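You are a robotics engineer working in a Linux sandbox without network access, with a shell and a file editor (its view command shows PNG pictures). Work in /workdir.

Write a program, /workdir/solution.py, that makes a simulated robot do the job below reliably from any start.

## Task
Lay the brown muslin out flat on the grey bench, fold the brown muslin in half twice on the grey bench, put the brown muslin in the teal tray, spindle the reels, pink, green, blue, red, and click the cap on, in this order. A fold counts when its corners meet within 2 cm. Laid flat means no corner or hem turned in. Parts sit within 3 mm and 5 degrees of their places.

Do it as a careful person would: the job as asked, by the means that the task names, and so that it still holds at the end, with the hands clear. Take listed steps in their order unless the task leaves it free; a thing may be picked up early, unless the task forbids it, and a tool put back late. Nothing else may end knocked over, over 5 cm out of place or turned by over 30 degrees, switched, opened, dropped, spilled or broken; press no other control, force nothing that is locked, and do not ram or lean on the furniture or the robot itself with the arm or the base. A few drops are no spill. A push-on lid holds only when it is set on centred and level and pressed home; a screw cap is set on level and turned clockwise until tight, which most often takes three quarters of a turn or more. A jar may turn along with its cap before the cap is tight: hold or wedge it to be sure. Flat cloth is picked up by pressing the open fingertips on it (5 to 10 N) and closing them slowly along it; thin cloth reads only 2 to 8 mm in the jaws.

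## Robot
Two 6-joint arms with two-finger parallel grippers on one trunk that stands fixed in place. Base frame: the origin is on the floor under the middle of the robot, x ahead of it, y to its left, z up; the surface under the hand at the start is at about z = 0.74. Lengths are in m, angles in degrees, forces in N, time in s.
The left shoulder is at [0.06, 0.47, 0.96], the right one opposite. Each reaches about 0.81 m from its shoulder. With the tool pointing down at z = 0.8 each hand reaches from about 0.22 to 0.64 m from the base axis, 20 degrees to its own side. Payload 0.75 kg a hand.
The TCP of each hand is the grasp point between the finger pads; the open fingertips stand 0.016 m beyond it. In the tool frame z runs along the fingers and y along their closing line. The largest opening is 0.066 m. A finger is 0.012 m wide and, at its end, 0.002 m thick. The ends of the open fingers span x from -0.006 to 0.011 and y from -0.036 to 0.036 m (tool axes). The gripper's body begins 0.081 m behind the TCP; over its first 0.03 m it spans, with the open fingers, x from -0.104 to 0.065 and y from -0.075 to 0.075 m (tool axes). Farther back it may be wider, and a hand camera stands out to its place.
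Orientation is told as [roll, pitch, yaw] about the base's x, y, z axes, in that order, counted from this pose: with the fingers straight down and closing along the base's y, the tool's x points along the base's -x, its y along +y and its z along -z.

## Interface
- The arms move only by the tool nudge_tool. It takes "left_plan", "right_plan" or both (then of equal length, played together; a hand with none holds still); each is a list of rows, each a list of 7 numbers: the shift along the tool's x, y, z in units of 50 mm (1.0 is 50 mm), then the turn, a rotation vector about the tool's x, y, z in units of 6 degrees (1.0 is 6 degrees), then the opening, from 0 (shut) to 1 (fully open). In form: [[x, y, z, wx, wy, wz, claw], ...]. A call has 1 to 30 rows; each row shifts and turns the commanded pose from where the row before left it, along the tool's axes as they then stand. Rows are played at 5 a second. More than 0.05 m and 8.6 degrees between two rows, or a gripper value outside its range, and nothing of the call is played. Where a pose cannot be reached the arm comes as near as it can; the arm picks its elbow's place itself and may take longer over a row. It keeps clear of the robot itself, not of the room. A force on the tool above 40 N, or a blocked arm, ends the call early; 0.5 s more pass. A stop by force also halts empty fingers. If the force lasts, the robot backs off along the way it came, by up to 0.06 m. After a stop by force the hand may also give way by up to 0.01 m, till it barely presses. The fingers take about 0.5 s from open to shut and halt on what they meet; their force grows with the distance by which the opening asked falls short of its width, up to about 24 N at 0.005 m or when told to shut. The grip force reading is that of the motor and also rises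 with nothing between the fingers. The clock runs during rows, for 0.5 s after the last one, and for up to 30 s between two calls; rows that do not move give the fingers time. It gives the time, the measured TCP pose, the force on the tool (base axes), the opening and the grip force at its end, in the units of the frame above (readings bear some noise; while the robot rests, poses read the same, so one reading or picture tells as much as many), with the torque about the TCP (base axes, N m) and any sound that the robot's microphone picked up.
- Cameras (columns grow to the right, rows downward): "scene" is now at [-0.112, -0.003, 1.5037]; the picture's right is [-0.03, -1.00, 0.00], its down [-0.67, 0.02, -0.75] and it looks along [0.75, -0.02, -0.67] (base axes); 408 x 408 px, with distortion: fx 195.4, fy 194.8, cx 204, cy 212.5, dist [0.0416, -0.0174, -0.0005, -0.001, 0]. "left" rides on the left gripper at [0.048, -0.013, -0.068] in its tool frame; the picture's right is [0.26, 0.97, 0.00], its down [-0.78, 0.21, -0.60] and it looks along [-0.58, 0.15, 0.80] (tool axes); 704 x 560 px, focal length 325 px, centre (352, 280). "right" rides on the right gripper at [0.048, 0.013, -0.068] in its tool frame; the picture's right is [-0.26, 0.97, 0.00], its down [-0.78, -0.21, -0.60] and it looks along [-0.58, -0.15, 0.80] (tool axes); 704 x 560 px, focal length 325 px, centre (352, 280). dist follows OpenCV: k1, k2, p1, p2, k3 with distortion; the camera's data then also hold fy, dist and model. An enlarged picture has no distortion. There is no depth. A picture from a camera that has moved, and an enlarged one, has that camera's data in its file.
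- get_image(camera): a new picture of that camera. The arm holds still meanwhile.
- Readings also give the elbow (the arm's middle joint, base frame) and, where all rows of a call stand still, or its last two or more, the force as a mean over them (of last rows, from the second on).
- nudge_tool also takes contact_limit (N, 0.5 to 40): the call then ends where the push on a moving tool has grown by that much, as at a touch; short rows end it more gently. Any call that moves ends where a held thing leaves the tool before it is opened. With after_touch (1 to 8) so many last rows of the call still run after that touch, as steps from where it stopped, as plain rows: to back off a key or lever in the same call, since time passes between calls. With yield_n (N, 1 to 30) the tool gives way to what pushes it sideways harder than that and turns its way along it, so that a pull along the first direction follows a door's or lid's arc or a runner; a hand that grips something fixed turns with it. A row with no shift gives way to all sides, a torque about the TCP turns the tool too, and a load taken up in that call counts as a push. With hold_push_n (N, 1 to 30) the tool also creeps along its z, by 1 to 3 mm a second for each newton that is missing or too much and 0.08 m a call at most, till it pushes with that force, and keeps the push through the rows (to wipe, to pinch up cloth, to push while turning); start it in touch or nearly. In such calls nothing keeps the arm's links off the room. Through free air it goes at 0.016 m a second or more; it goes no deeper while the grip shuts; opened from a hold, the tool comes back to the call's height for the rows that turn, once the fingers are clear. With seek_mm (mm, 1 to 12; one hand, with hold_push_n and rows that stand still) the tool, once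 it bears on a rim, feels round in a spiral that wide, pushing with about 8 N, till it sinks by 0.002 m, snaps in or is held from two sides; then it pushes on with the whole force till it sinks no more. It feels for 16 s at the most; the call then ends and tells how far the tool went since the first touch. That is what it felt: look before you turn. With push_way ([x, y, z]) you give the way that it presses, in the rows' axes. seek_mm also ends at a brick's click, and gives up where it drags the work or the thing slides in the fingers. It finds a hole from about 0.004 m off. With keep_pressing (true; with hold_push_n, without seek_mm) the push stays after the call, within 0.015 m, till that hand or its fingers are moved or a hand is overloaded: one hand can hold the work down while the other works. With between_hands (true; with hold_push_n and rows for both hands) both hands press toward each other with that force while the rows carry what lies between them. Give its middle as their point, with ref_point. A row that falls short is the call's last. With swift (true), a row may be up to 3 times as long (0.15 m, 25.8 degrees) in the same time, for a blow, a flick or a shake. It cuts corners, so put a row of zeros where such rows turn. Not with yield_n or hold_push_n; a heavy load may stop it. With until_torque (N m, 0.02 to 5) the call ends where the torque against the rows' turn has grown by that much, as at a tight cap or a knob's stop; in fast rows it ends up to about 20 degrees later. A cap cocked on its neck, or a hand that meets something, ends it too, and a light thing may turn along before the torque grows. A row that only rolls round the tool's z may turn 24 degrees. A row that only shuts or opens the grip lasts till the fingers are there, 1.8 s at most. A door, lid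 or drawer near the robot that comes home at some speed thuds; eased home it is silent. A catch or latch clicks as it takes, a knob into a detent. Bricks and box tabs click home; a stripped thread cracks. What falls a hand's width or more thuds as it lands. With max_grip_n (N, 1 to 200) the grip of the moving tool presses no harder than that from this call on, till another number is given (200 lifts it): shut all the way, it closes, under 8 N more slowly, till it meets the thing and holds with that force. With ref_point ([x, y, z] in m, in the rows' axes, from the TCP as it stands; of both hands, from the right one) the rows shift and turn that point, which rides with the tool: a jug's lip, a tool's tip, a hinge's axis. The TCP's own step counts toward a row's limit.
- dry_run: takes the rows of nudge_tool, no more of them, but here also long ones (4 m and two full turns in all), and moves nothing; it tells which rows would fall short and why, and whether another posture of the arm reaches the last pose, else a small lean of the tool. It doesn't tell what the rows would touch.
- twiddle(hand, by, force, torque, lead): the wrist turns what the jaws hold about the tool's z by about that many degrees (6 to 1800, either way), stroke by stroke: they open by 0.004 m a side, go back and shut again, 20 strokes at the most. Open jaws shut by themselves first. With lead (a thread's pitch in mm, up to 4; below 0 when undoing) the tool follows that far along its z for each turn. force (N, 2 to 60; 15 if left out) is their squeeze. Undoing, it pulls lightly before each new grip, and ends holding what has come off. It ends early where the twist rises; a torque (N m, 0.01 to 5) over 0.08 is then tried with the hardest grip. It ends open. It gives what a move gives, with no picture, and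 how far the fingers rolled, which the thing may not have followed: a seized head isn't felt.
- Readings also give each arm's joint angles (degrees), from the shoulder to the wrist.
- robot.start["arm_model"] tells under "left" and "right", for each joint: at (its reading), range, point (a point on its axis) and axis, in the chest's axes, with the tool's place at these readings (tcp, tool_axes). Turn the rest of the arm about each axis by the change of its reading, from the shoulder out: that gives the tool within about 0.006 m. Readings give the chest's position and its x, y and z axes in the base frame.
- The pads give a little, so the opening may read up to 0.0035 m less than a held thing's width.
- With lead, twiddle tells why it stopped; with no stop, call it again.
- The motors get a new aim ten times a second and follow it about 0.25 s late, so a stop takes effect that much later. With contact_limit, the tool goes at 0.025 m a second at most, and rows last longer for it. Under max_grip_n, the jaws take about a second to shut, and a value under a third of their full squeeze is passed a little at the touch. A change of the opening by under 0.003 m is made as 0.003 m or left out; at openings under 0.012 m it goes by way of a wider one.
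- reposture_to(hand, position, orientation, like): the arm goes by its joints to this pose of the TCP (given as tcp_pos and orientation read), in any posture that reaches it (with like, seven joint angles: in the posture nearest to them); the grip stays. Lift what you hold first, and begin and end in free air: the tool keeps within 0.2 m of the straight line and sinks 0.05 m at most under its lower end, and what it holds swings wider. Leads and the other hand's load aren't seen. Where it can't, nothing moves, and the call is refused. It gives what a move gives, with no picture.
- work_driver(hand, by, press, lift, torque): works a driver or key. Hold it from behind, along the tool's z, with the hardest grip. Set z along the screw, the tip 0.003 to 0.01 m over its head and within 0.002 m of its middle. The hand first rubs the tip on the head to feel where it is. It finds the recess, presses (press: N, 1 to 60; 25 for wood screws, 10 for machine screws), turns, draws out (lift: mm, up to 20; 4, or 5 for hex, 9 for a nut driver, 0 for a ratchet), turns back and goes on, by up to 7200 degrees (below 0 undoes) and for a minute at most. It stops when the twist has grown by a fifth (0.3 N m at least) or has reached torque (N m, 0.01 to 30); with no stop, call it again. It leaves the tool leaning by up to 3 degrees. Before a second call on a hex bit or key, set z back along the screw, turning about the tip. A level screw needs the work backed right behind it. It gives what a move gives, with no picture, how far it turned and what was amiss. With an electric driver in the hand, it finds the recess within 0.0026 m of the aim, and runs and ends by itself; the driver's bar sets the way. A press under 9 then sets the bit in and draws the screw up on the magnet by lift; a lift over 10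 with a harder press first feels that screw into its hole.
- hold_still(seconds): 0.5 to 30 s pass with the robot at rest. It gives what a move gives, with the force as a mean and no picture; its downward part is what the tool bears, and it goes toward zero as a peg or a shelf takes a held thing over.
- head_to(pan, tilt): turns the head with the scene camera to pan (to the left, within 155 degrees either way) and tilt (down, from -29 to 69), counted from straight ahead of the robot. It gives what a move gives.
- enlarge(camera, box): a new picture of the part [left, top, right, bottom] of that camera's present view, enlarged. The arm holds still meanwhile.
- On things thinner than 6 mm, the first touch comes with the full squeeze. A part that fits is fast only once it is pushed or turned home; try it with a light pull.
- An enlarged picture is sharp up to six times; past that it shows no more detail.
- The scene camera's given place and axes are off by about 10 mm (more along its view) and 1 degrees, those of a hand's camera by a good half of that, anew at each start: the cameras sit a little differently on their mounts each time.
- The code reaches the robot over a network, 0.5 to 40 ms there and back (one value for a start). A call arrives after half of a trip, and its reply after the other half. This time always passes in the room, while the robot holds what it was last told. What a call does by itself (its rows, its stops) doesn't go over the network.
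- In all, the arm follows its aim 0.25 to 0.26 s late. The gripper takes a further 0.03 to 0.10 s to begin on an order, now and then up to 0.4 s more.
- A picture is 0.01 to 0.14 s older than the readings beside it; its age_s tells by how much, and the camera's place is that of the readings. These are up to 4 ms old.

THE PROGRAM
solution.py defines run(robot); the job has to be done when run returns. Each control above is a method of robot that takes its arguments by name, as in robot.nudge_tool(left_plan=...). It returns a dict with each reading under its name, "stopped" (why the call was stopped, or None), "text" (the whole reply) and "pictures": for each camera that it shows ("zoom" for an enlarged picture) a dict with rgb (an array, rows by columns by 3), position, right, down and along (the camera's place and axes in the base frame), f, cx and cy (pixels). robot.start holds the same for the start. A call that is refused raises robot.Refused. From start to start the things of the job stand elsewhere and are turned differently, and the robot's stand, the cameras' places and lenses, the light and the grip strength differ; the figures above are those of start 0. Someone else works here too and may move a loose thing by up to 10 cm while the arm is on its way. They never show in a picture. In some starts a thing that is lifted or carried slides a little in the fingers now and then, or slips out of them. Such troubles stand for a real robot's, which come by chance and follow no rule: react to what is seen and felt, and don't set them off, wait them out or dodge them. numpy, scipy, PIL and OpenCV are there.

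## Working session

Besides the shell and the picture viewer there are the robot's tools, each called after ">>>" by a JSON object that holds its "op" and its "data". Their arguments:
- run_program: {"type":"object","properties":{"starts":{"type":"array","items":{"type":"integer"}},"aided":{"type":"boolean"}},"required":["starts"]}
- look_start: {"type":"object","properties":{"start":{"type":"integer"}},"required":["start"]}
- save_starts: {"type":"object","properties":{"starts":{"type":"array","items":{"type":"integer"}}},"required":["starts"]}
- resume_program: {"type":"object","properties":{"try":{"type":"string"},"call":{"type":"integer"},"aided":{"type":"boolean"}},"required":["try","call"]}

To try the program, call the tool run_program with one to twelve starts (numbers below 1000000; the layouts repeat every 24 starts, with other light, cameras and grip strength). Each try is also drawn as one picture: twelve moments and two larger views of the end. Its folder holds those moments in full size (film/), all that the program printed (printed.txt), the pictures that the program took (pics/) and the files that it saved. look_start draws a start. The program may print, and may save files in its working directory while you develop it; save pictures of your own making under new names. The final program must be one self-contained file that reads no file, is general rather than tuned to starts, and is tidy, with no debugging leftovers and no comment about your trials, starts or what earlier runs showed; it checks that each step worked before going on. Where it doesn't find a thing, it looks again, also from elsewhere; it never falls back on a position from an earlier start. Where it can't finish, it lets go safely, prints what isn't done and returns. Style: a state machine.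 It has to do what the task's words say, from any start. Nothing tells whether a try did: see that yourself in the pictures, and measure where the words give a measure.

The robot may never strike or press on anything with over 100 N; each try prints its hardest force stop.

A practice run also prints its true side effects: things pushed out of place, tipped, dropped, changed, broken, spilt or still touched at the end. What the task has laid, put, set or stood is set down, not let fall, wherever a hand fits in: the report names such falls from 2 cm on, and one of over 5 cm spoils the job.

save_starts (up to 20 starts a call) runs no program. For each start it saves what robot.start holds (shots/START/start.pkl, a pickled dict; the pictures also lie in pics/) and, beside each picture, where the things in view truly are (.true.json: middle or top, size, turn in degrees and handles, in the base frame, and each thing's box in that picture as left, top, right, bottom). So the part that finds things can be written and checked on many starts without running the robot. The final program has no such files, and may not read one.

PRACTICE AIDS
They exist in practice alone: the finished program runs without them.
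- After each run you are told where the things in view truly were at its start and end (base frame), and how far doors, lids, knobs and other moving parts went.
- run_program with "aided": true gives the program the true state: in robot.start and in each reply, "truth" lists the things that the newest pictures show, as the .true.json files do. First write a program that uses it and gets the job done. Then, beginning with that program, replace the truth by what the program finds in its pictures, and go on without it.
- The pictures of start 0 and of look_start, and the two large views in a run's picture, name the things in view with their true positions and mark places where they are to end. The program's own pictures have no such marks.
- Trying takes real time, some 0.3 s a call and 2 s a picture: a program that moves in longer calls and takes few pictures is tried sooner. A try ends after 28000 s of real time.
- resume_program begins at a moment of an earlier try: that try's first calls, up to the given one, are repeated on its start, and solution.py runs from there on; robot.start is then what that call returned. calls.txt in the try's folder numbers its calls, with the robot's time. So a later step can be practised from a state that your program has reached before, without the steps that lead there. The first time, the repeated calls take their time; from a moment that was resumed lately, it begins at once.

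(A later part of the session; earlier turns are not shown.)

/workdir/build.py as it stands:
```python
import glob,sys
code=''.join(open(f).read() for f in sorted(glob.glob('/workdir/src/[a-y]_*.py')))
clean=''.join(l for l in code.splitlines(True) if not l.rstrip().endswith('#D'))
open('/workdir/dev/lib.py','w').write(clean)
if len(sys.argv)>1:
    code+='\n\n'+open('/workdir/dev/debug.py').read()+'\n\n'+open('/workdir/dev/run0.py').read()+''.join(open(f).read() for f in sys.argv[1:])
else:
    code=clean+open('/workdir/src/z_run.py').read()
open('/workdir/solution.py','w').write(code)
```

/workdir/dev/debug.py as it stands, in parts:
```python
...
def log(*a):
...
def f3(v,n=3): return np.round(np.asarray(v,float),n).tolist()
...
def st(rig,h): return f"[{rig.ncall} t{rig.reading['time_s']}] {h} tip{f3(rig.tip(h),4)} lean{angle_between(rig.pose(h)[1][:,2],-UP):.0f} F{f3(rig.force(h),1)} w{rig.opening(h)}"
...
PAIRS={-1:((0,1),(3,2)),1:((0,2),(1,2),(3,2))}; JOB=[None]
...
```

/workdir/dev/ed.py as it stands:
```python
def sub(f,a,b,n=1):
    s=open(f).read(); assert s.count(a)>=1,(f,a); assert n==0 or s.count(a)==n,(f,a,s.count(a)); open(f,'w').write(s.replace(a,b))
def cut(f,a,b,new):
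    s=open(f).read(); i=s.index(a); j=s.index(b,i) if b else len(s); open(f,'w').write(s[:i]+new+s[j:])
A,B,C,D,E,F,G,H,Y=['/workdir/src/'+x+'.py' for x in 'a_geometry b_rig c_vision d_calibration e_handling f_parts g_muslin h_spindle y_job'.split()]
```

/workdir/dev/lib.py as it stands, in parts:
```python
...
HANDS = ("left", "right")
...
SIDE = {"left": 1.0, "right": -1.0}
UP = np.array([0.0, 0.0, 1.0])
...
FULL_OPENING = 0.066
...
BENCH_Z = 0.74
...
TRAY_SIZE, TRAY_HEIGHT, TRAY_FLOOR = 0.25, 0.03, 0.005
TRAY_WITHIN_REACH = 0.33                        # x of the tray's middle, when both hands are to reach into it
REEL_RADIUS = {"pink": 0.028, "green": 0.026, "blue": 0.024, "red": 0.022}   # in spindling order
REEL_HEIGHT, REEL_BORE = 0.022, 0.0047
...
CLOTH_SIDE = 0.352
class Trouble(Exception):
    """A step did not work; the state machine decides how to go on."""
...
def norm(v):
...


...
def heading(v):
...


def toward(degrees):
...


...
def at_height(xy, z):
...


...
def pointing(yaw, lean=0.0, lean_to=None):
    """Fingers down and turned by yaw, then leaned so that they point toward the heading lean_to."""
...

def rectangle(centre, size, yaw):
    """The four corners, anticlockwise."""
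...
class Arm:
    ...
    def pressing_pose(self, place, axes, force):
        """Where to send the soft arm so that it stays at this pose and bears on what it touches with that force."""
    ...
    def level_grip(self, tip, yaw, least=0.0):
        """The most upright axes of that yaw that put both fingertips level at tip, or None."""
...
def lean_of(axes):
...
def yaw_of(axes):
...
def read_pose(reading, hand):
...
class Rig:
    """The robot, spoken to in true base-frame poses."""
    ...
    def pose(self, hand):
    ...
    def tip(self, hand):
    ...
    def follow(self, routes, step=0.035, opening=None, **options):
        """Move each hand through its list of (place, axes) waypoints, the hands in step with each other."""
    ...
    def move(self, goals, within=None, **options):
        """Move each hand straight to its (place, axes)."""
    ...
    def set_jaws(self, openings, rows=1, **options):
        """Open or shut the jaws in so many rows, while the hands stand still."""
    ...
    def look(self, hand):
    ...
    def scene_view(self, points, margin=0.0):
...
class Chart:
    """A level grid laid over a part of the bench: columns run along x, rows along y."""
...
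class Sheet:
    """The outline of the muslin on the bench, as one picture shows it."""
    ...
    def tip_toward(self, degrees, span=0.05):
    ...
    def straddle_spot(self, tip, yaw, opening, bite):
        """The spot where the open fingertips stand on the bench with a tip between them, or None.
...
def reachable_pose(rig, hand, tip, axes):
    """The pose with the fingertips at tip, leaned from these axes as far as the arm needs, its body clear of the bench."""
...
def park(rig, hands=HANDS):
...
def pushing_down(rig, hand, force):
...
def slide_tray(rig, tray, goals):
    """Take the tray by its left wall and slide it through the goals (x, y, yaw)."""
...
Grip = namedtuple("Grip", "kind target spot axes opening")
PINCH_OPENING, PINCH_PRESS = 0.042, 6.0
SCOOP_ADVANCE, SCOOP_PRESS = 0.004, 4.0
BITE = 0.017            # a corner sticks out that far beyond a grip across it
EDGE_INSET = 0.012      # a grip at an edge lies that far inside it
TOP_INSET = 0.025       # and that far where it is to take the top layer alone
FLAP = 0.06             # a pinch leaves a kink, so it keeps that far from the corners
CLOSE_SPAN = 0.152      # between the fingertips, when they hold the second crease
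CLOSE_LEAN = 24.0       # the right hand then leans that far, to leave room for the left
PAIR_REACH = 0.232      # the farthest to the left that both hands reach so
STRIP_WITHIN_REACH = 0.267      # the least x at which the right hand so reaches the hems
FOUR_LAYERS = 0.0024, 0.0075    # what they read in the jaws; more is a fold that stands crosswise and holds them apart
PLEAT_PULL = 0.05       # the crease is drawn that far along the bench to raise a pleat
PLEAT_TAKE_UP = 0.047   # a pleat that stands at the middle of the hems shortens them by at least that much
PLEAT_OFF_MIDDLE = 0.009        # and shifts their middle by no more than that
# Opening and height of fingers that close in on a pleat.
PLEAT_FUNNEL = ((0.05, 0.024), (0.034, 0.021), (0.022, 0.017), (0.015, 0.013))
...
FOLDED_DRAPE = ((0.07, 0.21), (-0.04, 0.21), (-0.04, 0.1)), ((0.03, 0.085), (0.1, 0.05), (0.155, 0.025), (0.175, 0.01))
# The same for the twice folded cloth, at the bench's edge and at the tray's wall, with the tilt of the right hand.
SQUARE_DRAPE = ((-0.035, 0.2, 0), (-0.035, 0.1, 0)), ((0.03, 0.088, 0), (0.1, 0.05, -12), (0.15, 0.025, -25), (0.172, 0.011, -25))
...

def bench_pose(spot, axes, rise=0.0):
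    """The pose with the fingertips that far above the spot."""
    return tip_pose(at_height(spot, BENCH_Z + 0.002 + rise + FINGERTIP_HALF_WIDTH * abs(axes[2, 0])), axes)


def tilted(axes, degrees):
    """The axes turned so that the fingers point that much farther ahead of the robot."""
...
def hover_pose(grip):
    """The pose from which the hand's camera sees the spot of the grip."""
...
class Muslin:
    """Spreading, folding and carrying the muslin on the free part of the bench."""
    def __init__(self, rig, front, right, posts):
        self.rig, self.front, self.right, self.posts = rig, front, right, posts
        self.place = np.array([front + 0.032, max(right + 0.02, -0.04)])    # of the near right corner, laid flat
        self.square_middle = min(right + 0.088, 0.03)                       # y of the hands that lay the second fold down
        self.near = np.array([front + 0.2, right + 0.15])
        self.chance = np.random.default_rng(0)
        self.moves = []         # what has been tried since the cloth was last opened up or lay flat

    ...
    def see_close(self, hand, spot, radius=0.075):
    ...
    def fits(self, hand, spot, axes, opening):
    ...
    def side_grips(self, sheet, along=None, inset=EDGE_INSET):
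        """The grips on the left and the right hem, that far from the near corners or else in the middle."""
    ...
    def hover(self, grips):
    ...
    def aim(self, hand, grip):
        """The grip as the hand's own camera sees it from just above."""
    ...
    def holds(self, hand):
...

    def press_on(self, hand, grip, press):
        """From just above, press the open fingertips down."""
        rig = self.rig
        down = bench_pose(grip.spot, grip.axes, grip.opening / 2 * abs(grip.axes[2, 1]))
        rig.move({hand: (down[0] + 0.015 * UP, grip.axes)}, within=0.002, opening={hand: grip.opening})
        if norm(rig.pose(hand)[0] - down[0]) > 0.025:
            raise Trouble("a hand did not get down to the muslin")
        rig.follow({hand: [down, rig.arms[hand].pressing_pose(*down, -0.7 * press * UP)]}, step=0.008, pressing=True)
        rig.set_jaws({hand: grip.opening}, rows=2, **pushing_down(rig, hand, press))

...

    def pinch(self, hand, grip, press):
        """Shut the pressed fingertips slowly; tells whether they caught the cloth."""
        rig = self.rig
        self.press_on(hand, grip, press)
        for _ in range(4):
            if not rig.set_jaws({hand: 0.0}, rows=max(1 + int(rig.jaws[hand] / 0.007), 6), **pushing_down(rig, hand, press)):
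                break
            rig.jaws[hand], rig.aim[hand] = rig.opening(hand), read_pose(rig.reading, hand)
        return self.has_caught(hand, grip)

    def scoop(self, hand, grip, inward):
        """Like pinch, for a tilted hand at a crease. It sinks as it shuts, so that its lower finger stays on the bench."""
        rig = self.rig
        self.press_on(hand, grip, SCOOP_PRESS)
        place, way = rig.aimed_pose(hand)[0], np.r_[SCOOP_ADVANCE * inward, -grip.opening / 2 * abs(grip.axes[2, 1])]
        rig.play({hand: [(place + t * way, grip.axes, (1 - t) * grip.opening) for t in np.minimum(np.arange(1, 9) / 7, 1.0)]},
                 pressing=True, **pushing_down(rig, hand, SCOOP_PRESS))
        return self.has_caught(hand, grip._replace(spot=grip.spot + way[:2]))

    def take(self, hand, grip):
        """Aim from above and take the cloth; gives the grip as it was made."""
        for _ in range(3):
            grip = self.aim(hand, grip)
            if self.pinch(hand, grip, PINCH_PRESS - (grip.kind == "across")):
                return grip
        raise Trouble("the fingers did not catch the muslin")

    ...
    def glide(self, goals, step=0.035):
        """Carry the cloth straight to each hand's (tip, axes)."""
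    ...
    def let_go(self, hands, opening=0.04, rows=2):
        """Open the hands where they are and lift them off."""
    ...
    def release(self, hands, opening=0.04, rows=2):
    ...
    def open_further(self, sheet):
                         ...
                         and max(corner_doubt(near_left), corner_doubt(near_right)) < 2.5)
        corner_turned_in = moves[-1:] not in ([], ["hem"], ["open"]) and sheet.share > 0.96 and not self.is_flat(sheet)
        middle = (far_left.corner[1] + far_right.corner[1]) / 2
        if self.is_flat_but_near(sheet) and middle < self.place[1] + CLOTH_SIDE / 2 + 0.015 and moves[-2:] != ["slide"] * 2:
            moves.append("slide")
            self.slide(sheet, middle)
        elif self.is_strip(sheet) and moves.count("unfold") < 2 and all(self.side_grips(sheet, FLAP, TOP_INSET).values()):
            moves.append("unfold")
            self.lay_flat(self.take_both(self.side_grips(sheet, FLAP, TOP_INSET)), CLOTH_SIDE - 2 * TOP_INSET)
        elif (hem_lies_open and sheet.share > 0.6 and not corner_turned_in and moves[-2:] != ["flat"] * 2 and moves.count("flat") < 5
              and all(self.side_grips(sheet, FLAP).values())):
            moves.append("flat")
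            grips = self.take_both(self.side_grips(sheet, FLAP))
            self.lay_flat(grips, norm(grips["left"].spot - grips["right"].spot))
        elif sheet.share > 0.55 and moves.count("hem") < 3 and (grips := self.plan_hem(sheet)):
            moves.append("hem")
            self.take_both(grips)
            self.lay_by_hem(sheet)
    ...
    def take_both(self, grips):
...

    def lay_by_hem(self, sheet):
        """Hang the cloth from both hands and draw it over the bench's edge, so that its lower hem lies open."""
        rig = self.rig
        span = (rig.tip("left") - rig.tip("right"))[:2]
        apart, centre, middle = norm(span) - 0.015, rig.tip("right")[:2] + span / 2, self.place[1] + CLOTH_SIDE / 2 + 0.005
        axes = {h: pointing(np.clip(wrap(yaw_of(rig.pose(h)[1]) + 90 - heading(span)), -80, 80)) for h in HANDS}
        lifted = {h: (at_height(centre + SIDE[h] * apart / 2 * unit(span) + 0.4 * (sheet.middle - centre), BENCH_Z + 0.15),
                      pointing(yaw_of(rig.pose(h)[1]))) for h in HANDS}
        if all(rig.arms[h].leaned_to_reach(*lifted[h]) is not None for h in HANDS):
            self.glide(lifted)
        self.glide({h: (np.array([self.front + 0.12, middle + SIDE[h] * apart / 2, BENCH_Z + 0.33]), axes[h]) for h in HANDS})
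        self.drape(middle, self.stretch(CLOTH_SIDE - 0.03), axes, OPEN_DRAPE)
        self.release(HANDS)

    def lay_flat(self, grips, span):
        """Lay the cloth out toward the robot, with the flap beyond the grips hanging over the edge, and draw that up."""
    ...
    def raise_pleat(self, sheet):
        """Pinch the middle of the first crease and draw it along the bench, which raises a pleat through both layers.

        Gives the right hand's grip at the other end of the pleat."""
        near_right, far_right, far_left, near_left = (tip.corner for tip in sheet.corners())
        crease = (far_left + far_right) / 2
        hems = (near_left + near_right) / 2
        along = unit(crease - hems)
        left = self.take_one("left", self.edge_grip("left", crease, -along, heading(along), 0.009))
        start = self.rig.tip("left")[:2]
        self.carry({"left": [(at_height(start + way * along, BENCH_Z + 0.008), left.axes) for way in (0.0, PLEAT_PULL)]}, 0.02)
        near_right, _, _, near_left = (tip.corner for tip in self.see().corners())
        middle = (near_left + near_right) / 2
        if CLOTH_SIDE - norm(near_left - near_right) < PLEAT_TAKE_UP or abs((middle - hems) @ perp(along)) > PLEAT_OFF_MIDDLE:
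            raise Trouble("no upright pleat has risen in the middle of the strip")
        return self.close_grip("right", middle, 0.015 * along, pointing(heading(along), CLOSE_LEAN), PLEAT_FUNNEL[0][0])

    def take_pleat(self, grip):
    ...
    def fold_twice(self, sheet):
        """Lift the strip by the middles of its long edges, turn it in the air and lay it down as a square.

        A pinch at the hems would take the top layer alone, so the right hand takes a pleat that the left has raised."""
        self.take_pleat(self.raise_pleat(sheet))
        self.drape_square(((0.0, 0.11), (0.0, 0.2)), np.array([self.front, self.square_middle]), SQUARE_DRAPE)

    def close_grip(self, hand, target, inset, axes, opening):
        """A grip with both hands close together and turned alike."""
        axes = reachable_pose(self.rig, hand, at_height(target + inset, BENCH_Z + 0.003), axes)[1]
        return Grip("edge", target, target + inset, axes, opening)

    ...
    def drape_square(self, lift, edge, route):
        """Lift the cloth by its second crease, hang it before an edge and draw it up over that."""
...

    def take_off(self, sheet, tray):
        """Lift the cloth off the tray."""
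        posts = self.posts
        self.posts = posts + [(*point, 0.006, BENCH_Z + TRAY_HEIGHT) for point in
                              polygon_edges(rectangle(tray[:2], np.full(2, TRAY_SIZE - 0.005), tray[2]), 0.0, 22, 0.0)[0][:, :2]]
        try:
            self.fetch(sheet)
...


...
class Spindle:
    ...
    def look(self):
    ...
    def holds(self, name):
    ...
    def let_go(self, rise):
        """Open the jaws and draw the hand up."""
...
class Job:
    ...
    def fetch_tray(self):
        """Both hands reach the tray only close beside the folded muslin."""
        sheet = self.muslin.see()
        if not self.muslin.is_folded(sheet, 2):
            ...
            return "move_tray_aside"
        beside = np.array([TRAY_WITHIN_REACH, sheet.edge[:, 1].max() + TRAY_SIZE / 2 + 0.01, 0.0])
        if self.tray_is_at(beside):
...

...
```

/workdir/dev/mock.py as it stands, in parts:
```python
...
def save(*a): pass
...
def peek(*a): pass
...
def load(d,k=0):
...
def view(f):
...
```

```bash
cd /workdir && cp -r src /tmp/src_172 && python - <<'EOF'
exec(open('/workdir/dev/ed.py').read())
cut(G,"    def press_on(self, hand, grip, press):","    def take(self, hand, grip):",'''    def pinch(self, hand, grip, press):
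        """From just above, press the open fingertips down and shut them slowly; tells whether they caught the cloth."""
        rig = self.rig
        down = bench_pose(grip.spot, grip.axes, grip.opening / 2 * abs(grip.axes[2, 1]))
        rig.move({hand: (down[0] + 0.015 * UP, grip.axes)}, within=0.002, opening={hand: grip.opening})
        if norm(rig.pose(hand)[0] - down[0]) > 0.025:
            raise Trouble("a hand did not get down to the muslin")
        rig.follow({hand: [down, rig.arms[hand].pressing_pose(*down, -0.7 * press * UP)]}, step=0.008, pressing=True)
        rig.set_jaws({hand: grip.opening}, rows=2, **pushing_down(rig, hand, press))
        log('  pressed', grip.kind, f3(grip.spot), 'yaw', round(yaw_of(grip.axes)), st(rig, hand))  #D
        for _ in range(4):
            if not rig.set_jaws({hand: 0.0}, rows=max(1 + int(rig.jaws[hand] / 0.007), 6), **pushing_down(rig, hand, press)):
                break
            rig.jaws[hand], rig.aim[hand] = rig.opening(hand), read_pose(rig.reading, hand)
        rig.follow({hand: [bench_pose(grip.spot, grip.axes, rise) for rise in (0.0, 0.015)]}, step=0.012)
        log('  shut', st(rig, hand)); save(f'g{rig.ncall:03d}', rig.look(hand))  #D
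        if not self.holds(hand):
            rig.move({hand: hover_pose(grip)}, opening={hand: FULL_OPENING})
        return self.holds(hand)

''')
sub(G,"SCOOP_ADVANCE, SCOOP_PRESS = 0.004, 4.0\n","")
cut(G,"    def close_grip(self, hand, target, inset, axes, opening):","    def take_off(self, sheet, tray):",'''    def drape_square(self):
        """Lift the cloth by its second crease, turn it, hang it before the bench's edge and draw it up over that."""
        left, right = (self.rig.tip(h) for h in HANDS)
        start, yaw, apart = (left + right)[:2] / 2, heading(left - right), min(norm(left - right) - 0.002, CLOSE_SPAN)
        edge = np.array([self.front, self.right + 0.125])

        def carry(stations, step):
            self.carry({h: [(at_height(middle + SIDE[h] * apart / 2 * toward(way), BENCH_Z + up),
                             tilted(pointing(way, CLOSE_LEAN), tilt) if h == "right" else pointing(way))
                            for middle, up, way, tilt in stations] for h in HANDS}, step)

        carry([(start, up, yaw, 0) for up in (0.11, 0.2)], 0.023)
        peek(self.rig, 'lifted', PAIRS[1]); log('  lifted w', self.rig.opening('left'), self.rig.opening('right'), f3(self.rig.tip('left') - self.rig.tip('right'))); save(f'g{self.rig.ncall:03d}', self.rig.look('right'))  #D
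        carry([(start + t * (edge + (0.07, 0.0) - start), 0.2, yaw + t * (90 - yaw), 0) for t in (0.25, 0.5, 0.75, 1.0)], 0.022)
        for part, step in zip(SQUARE_DRAPE, (0.03, 0.022)):
            carry([(edge + (x, 0.0), up, 90, tilt) for x, up, tilt in part], step)
        self.release(HANDS, 0.03, rows=4)
        peek(self.rig, 'laid', PAIRS[1])  #D

    # -- the tray

    def corner_grip(self, sheet, tip, yaw):
        """The left hand's deepest grip across the four corners of the folded square."""
        for bite in CORNER_BITES:
            spot = sheet.straddle_spot(tip, yaw, FULL_OPENING, bite)
            axes = None if spot is None else self.rig.arms["left"].level_grip(at_height(spot, BENCH_Z), yaw)
            if axes is not None:
                log('  bite', bite, self.fits("left", spot, axes, FULL_OPENING))  #D
                return Grip("across", tip.point, spot, axes, FULL_OPENING)
        raise Trouble("the corners of the muslin do not fit between the fingers")

    def take_corners(self, sheet):
        """Take all four corners of the folded square in one grip, which keeps them together."""
        corners, _, centre, _ = sheet.corners()
        yaw = heading(corners.corner - centre.corner)
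        grip = self.corner_grip(sheet, corners, yaw)
        self.hover({"left": grip})
        for _ in range(3):
            near = self.see_close("left", grip.spot)
            grip = self.corner_grip(near, near.tip_toward(yaw, 0.03), yaw)
            if self.pinch("left", grip, CORNER_PRESS):
                return grip
        raise Trouble("the fingers did not catch the corners")

    def lay_in_tray(self, sheet, tray):
        """Lift the square by its corners and draw it into the tray, over the tray's near left corner."""
        grip = self.take_corners(sheet)
        peek(self.rig, 'corners', PAIRS[1])  #D
        yaw, way = yaw_of(grip.axes), tray[2] - 45
        self.carry({"left": [(at_height(grip.spot - back * toward(yaw), BENCH_Z + up), grip.axes) for back, up in CORNER_LIFT]}, 0.02)
        peek(self.rig, 'lifted', PAIRS[1]); save(f'g{self.rig.ncall:03d}', self.rig.look('left')); log('  lifted', st(self.rig, 'left'))  #D
        route = [(at_height(tray[:2] + along * toward(way), BENCH_Z + up), pointing(way)) for along, up in TRAY_ROUTE]
        self.glide({"left": route[0]}, 0.025)
        save(f's{self.rig.ncall:03d}', self.rig.scene_view(at_height(rectangle(tray[:2], (0.5, 0.5), 0.0), BENCH_Z)))  #D
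        self.carry({"left": route[1:]}, 0.018)
        self.release(["left"], 0.03, rows=4)
        peek(self.rig, 'laid', PAIRS[1])  #D

''')
sub(G,"""        self.drape_square(((0.0, 0.11), (0.0, 0.2)), np.array([self.front, self.square_middle]), SQUARE_DRAPE)
""","""        self.drape_square()
""")
sub(G,"""        return self.close_grip("right", middle, 0.015 * along, pointing(heading(along), CLOSE_LEAN), PLEAT_FUNNEL[0][0])
""","""        spot = middle + 0.015 * along
        axes = reachable_pose(self.rig, "right", at_height(spot, BENCH_Z + 0.003), pointing(heading(along), CLOSE_LEAN))[1]
        return Grip("edge", middle, spot, axes, PLEAT_FUNNEL[0][0])
""")
sub(G,"""        self.square_middle = min(right + 0.088, 0.03)                       # y of the hands that lay the second fold down
""","")
sub(G,"PAIR_REACH = 0.232      # the farthest to the left that both hands reach so\n","")
sub(G,"PLEAT_TAKE_UP = 0.047 ","PLEAT_TAKE_UP = 0.034 ")
sub(G,"PLEAT_OFF_MIDDLE = 0.009 ","PLEAT_OFF_MIDDLE = 0.0075")
cut(G,"# The same for the twice folded cloth","\n\ndef bench_pose",'''# The same for the twice folded cloth, with the tilt of the right hand.
SQUARE_DRAPE = ((-0.035, 0.2, 0), (-0.035, 0.1, 0)), ((0.03, 0.088, 0), (0.1, 0.05, -12), (0.155, 0.025, -25), (0.182, 0.011, -25))
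CORNER_BITES, CORNER_PRESS = (0.022, 0.02, 0.018, 0.015), 5.0
# Distance toward the square's middle and height of the hand that lifts it by its corners.
CORNER_LIFT = ((0.005, 0.05), (0.03, 0.13), (0.07, 0.27))
# Distance along the tray's diagonal from its middle, and height of that hand.
TRAY_ROUTE = ((-0.23, 0.27), (-0.23, 0.24), (-0.16, 0.2), (-0.08, 0.15), (0.0, 0.1), (0.06, 0.055), (0.108, 0.018))
''')
sub(G,"""            self.lay_flat(self.take_both(self.side_grips(sheet, FLAP, TOP_INSET)), CLOTH_SIDE - 2 * TOP_INSET)
""","""            self.lay_flat(self.take_top_layer(self.side_grips(sheet, FLAP, TOP_INSET)), CLOTH_SIDE - 2 * TOP_INSET)
""")
sub(G,"""    def lay_by_hem(self, sheet):
""",'''    def take_top_layer(self, grips):
        """Like take_both, with ever smaller pinches until the jaws read no more than the top layer."""
        rig = self.rig
        self.hover(grips)
        for hand, grip in grips.items():
            for opening in TOP_PINCHES:
                grips[hand] = grip = self.aim(hand, grip)
                if self.pinch(hand, grip._replace(opening=opening), PINCH_PRESS - 1.0):
                    if rig.opening(hand) <= TWO_LAYERS or opening == TOP_PINCHES[-1]:
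                        break
                    self.let_go([hand], 0.022)
                    rig.move({hand: hover_pose(grip)}, opening={hand: FULL_OPENING})
            else:
                raise Trouble("the fingers did not catch the top layer")
        return grips

    def lay_by_hem(self, sheet):
''')
sub(G,"FOUR_LAYERS = 0.0024, 0.0075    # what they read in the jaws;","TOP_PINCHES = 0.028, 0.023, 0.019       # openings of pinches that are to leave the lower layer lying\nTWO_LAYERS = 0.002              # the most that they read in the jaws\nFOUR_LAYERS = 0.0024, 0.0075    # what they read;")
sub(A,"TRAY_WITHIN_REACH = 0.33                        # x of the tray's middle, when both hands are to reach into it\n","TRAY_WITHIN_REACH = 0.45, 0.31                  # where it stands while the muslin is laid into it\n")
sub(Y,'''        """Both hands reach the tray only close beside the folded muslin."""
''','')
sub(Y,"beside = np.array([TRAY_WITHIN_REACH, sheet.edge[:, 1].max() + TRAY_SIZE / 2 + 0.01, 0.0])","beside = np.array([TRAY_WITHIN_REACH[0], max(TRAY_WITHIN_REACH[1], sheet.edge[:, 1].max() + TRAY_SIZE / 2 + 0.015), 0.0])")
EOF
cat > dev/t65.py <<'EOF'
def STOP(job,t): return job.state in('move_tray_back','move_tray_aside','fold_once') or t>150
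_if=Muslin.is_folded
def loose(sheet,times,slack=0.0): _if(sheet,times,slack); return True
Muslin.is_folded=staticmethod(loose)
PLEAT_OFF_MIDDLE=0.01
EOF
python build.py dev/t65.py && python dev/names.py && export OMP_NUM_THREADS=1 && cat > /tmp/sm.py <<'EOF'
exec(open('/workdir/dev/mock.py').read())
def sheet_of(m,f):
    v=view(f); return Sheet(v,Chart((m.front - 0.002, -0.45), (0.95, m.right + 0.75), 0.0015),np.array([m.front+0.1,0.05]),0.004)
Rig.look=lambda s,h:None; Rig.scene_view=lambda s,*a:None
R='/workdir/runs/'
for run,f,k in (('172_start47',None,0),('172_start28','s596',0)):
    job=load(R+run,3); m=job.muslin; m.rig.robot.width={'left':0.005,'right':0.003}; m.rig.jaws={h:0.03 for h in HANDS}
    L=open(R+run+'/log.txt').read().splitlines(); i=[i for i,l in enumerate(L) if l.startswith('== checkpoint') and ' stow ' in l][0]
    sh=sheet_of(m,R+run+'/'+L[i+1].split()[0]+'.pkl'); m.see_close=lambda *a:sh
    park(m.rig); t=m.rig.reading['time_s']; print(run); m.lay_in_tray(sh,np.array([0.45,0.31,0.])); print(m.rig.reading['time_s']-t)
    print([ (round(lean_of(reachable_pose(m.rig,'left',at_height(np.array([.45,.31])+a*toward(-45),BENCH_Z+u),pointing(-45))[1]))) for a,u in TRAY_ROUTE])
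    slide_tray(m.rig,np.array([m.front+0.135,m.right+0.67,0]),[np.array([0.45,0.31,0.])])
EOF
python /tmp/sm.py 2>&1 | cut -c1-170
```

```text
UNUSED _copy
UNUSED persistent_id
UNUSED persistent_load
UNUSED reducer_override
172_start47
  bite 0.022 True
  bite 0.022 True
  pressed across [0.266, -0.056] yaw -131 [93 t151.1] left tip[0.2605, -0.0482, 0.7204] lean2 F[3.0, 0.1, -1.0] w0.066
  shut [95 t153.7] left tip[0.2681, -0.0598, 0.7636] lean1 F[3.0, 0.1, -1.0] w0.005
  lifted [96 t156.5] left tip[0.3131, -0.0049, 1.0005] lean1 F[3.0, 0.1, -1.0] w0.005
26.0
[0, 0, 0, 0, 0, 0, 0]
  tray gripped [109 t174.5] left tip[0.361, 0.7424, 0.7494] lean1 F[3.0, 0.1, -1.0] w0.005
172_start28
Traceback (most recent call last):
  File "/tmp/sm.py", line 10, in <module>
    park(m.rig); t=m.rig.reading['time_s']; print(run); m.lay_in_tray(sh,np.array([0.45,0.31,0.])); print(m.rig.reading['time_s']-t)
                                                        ~~~~~~~~~~~~~^^^^^^^^^^^^^^^^^^^^^^^^^^^^^
  File "<string>", line 1913, in lay_in_tray
  File "<string>", line 1902, in take_corners
  File "<string>", line 1896, in corner_grip
Trouble: the corners of the muslin do not fit between the fingers
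```

```bash
cd /workdir && export OMP_NUM_THREADS=1 && cat > /tmp/sm2.py <<'EOF'
exec(open('/workdir/dev/mock.py').read())
def sheet_of(m,f):
    v=view(f); return Sheet(v,Chart((m.front - 0.002, -0.45), (0.95, m.right + 0.75), 0.0015),np.array([m.front+0.1,0.05]),0.004)
R='/workdir/runs/'
for run in ('172_start28','172_start26','172_start27','172_start29','172_start32','172_start47'):
    job=load(R+run,3); m=job.muslin
    L=open(R+run+'/log.txt').read().splitlines(); i=[i for i,l in enumerate(L) if l.startswith('== checkpoint') and ' stow ' in l][0]
    sh=sheet_of(m,R+run+'/'+L[i+1].split()[0]+'.pkl'); c,_,ce,_=sh.corners(); yaw=heading(c.corner-ce.corner)
    print(run,m.front,m.right,f3(c.corner),round(yaw),[sh.straddle_spot(c,yaw,0.066,b) is not None for b in CORNER_BITES])
    print('   ',[(y,(lambda a:None if a is None else round(lean_of(a)))(m.rig.arms['left'].level_grip(np.array([c.corner[0]+0.025,y,0.74]),-135))) for y in (-0.11,-0.09,-0.07,-0.05,-0.03,0.0)])
EOF
python /tmp/sm2.py 2>&1 | cut -c1-170
```

```text
172_start28 0.2831853470780532 -0.1045687101656558 [0.314, -0.123] -130 [False, True, True, True]
    [(-0.11, None), (-0.09, None), (-0.07, None), (-0.05, 3), (-0.03, 0), (0.0, 0)]
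172_start26 0.23254334103235966 -0.04644034893020638 [0.26, -0.089] -128 [True, True, True, True]
    [(-0.11, None), (-0.09, 12), (-0.07, 0), (-0.05, 0), (-0.03, 0), (0.0, 0)]
172_start27 0.2342505116804483 -0.054171592363768034 [0.255, -0.068] -133 [True, True, True, True]
    [(-0.11, None), (-0.09, 12), (-0.07, 0), (-0.05, 0), (-0.03, 0), (0.0, 0)]
172_start29 0.23444587526691163 -0.05119818316664951 [0.255, -0.069] -132 [True, True, True, True]
    [(-0.11, None), (-0.09, 12), (-0.07, 0), (-0.05, 0), (-0.03, 0), (0.0, 0)]
172_start32 0.23074319481266092 -0.05056045176355353 [0.248, -0.068] -134 [True, True, True, True]
    [(-0.11, None), (-0.09, 9), (-0.07, 0), (-0.05, 0), (-0.03, 0), (0.0, 0)]
172_start47 0.2293652187547685 -0.048474049195638635 [0.253, -0.072] -131 [True, True, True, True]
    [(-0.11, 27), (-0.09, 6), (-0.07, 0), (-0.05, 0), (-0.03, 0), (0.0, 0)]
```

```bash
cd /workdir; wc -l src/*.py; cat src/y_job.py; cat dev/t65.py
```

```text
   328 src/a_geometry.py
   143 src/b_rig.py
   348 src/c_vision.py
   250 src/d_calibration.py
    73 src/e_handling.py
   136 src/f_parts.py
   655 src/g_muslin.py
   437 src/h_spindle.py
   194 src/y_job.py
     6 src/z_run.py
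  2570 total


# ---------------------------------------------------------------- the job

class Job:
    """The state machine. Each state does or checks one step, and names the state that follows."""

    # State: how often it may be entered, the state that follows trouble in it, and the first step that is not done in it.
    STATES = {"survey": (3, "survey", 0), "move_tray_aside": (50, "move_tray_aside", 0), "spread": (30, "spread", 0),
              "fold_once": (12, "spread", 1), "fold_twice": (12, "spread", 1), "fetch_tray": (16, "fetch_tray", 2),
              "stow": (8, "check_tray", 2), "check_tray": (12, "check_tray", 2), "move_tray_back": (6, "move_tray_back", 3),
              "find_spindle": (4, "find_spindle", 4), "thread_reel": (24, "check_reel", 4), "check_reel": (30, "check_reel", 4),
              "put_cap_on": (14, "check_cap", 5), "check_cap": (18, "check_cap", 5)}
    STEPS = ("laying the muslin flat", "folding it twice", "putting it in the tray", "putting the tray back",
             "spindling the reels", "clicking the cap on")

    def __init__(self, robot):
        self.rig = Rig(robot)
        self.state, self.visits = "survey", dict.fromkeys(self.STATES, 0)
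        self.muslin = self.spindle = self.tray = self.tray_home = None
        self.trouble, self.taken_off = None, False

    def step(self):
        state = self.state
        most, fallback, _ = self.STATES[state]
        self.visits[state] += 1
        if self.visits[state] > most:
            self.give_up()
            return
        try:
            self.state = getattr(self, state)()
        except Trouble as trouble:
            log('TROUBLE', state, trouble)  #D
            self.state, self.trouble = fallback, trouble
            self.let_go()

    def let_go(self):
        """Set down what the hands hold and take them away, as far as that can be done."""
        phase = self.STATES[self.state][2]
        actions = [] if self.muslin is None else [self.muslin.put_down] if phase < 4 else [self.spindle.put_away]
        for action in actions + [lambda: withdraw(self.rig)]:
            with contextlib.suppress(Trouble):
                action()

    def give_up(self):
        self.let_go()
        print(f"Gave up in '{self.state}' ({self.trouble}). Not done:", "; ".join(self.STEPS[self.STATES[self.state][2]:]))
        self.state = "done"

    # -- getting ready

    def survey(self):
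        rig = self.rig
        rig.call("head_to", pan=0, tilt=48)
        rig.move(PARKED, opening={h: FULL_OPENING for h in HANDS})
        rig.scene = View(rig.call("get_image", camera="scene")["pictures"]["scene"])
        survey = Survey(rig)
        survey.take_pictures()
        agreement = survey.solve()
        if min(agreement.values()) < 0.55:
            for errors in (rig.scene_error, *(arm.errors for arm in rig.arms.values())):
                errors[:] = 0.0
            raise Trouble("the cameras do not agree")
        log(agreement, survey.board, survey.tray, survey.bench)  #D
        rig.scene = rig.scene.moved(rig.scene.place + rig.scene_error[:3], turn(rig.scene_error[3:]) @ rig.scene.axes)
        rig.board = self.board = survey.board  #D
        front, right = survey.bench[0], survey.board[1] + 0.17
        self.spindle = Spindle(rig, survey.board, front, guess_spindle(survey.shots[1]["view"], survey.board),
                               {name: hole - UP * REEL_HEIGHT / 2 for name, hole in survey.holes.items()})
        self.muslin = Muslin(rig, front, right, self.spindle.posts())
        return "move_tray_aside"

    def tray_is_at(self, place):
        zone = at_height([[0.2, -0.1], [0.2, 0.75], [0.75, 0.2]], BENCH_Z)
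        self.tray = find_tray(self.rig.scene_view(zone))
        log('  tray', f3(self.tray), 'true', f3(gauge(self, TRUTH['teal tray']['centre'])) if TRUTH else '')  #D
        return norm((self.tray - place)[:2]) < 0.012 and abs(self.tray[2] - place[2]) < 6

    def move_tray_aside(self):
        """The tray stands where the muslin is to lie, so it is slid out of the way for a while."""
        aside = np.array([self.muslin.front + 0.135, self.muslin.right + 0.67, 0.0])
        if self.tray_is_at(aside):
            return "spread"
        tray, rest, sheet = self.tray, aside[1] - self.tray[1], self.muslin.see()
        if np.abs((sheet.edge - tray[:2]) @ turn(UP * np.radians(tray[2]))[:2, :2]).max(1).min() < TRAY_SIZE / 2 + 0.006 \
                and not self.taken_off:
            self.muslin.take_off(sheet, tray)
            self.taken_off = True
            return "move_tray_aside"
        self.taken_off = False
        slide_tray(self.rig, tray, [np.array([aside[0], tray[1] + share * rest, turned * tray[2]])
                                    for share, turned in ((0.12, 0.5), (0.33, 0.0), (1.0, 0.0))])
        self.tray_home = tray if self.tray_home is None else self.tray_home
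        return "move_tray_aside"

    # -- the muslin

    def spread(self):
        sheet = self.muslin.see()
        if self.muslin.lies_ready(sheet):
            self.muslin.moves.clear()
            return "fold_once"
        self.trouble = "the muslin does not lie flat"
        self.muslin.open_further(sheet)
        return "move_tray_aside"

    def fold_once(self):
        sheet = self.muslin.see()
        if not self.muslin.lies_ready(sheet):
            raise Trouble("the muslin no longer lies flat")
        self.muslin.fold_once(sheet)
        return "fold_twice"

    def fold_twice(self):
        sheet = self.muslin.see()
        if not self.muslin.is_folded(sheet, 1):
            raise Trouble("the corners of the first fold do not meet")
        self.muslin.fold_twice(sheet)
        return "fetch_tray"

    def fetch_tray(self):
        sheet = self.muslin.see()
        if not self.muslin.is_folded(sheet, 2):
            self.trouble = "the corners of the second fold do not meet"
            return "move_tray_aside"
        beside = np.array([TRAY_WITHIN_REACH[0], max(TRAY_WITHIN_REACH[1], sheet.edge[:, 1].max() + TRAY_SIZE / 2 + 0.015), 0.0])
        if self.tray_is_at(beside):
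            return "stow"
        slide_tray(self.rig, self.tray, [beside])
        return "fetch_tray"

    def stow(self):
        self.muslin.lay_in_tray(self.muslin.see(), self.tray)
        return "check_tray"

    def check_tray(self):
        self.tray_is_at(self.tray)
        try:
            sheet = self.muslin.see_in_tray(self.tray)
        except Trouble:
            return "fetch_tray"
        if self.muslin.is_folded(sheet, 2, slack=0.016):
            return "move_tray_back"
        self.trouble = "the muslin does not lie folded in the tray"
        return "move_tray_aside"

    def move_tray_back(self):
        if self.tray_is_at(self.tray_home):
            log('home', f3(tcorners(self.rig)) if TRUTH else '')  #D
            return "find_spindle"
        slide_tray(self.rig, self.tray, [self.tray_home])
        return "move_tray_back"

    # -- the reels and the cap

    def next_reel(self):
        return list(REEL_RADIUS)[len(self.spindle.threaded)]

    def find_spindle(self):
        self.spindle.see_tip()
        return "thread_reel"

    def thread_reel(self):
        if not self.spindle.pick_up(self.next_reel()):
            self.spindle.set_down()
            return "thread_reel"
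        self.spindle.thread()
        return "check_reel"

    def check_reel(self):
        name = self.next_reel()
        if self.spindle.top_reel(self.spindle.see_tip(), len(self.spindle.threaded) + 1) is not None:
            self.spindle.threaded.append(name)
            self.spindle.places.pop(name, None)
        return "put_cap_on" if len(self.spindle.threaded) == len(REEL_RADIUS) else "thread_reel"

    def put_cap_on(self):
        self.spindle.see_tip(CAP_TURN)
        if not self.spindle.pick_up("cap"):
            self.spindle.set_down()
            return "put_cap_on"
        self.spindle.click_on()
        return "check_cap"

    def check_cap(self):
        gap = self.spindle.cap_gap()
        if gap is None:
            return "put_cap_on"
        if gap > 0.003:
            self.trouble = "the cap is not home"
            self.spindle.press_cap(gap)
            return "check_cap"
        park(self.rig)
        return "done"
def STOP(job,t): return job.state in('move_tray_back','move_tray_aside','fold_once') or t>150
_if=Muslin.is_folded
def loose(sheet,times,slack=0.0): _if(sheet,times,slack); return True
Muslin.is_folded=staticmethod(loose)
PLEAT_OFF_MIDDLE=0.01
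```

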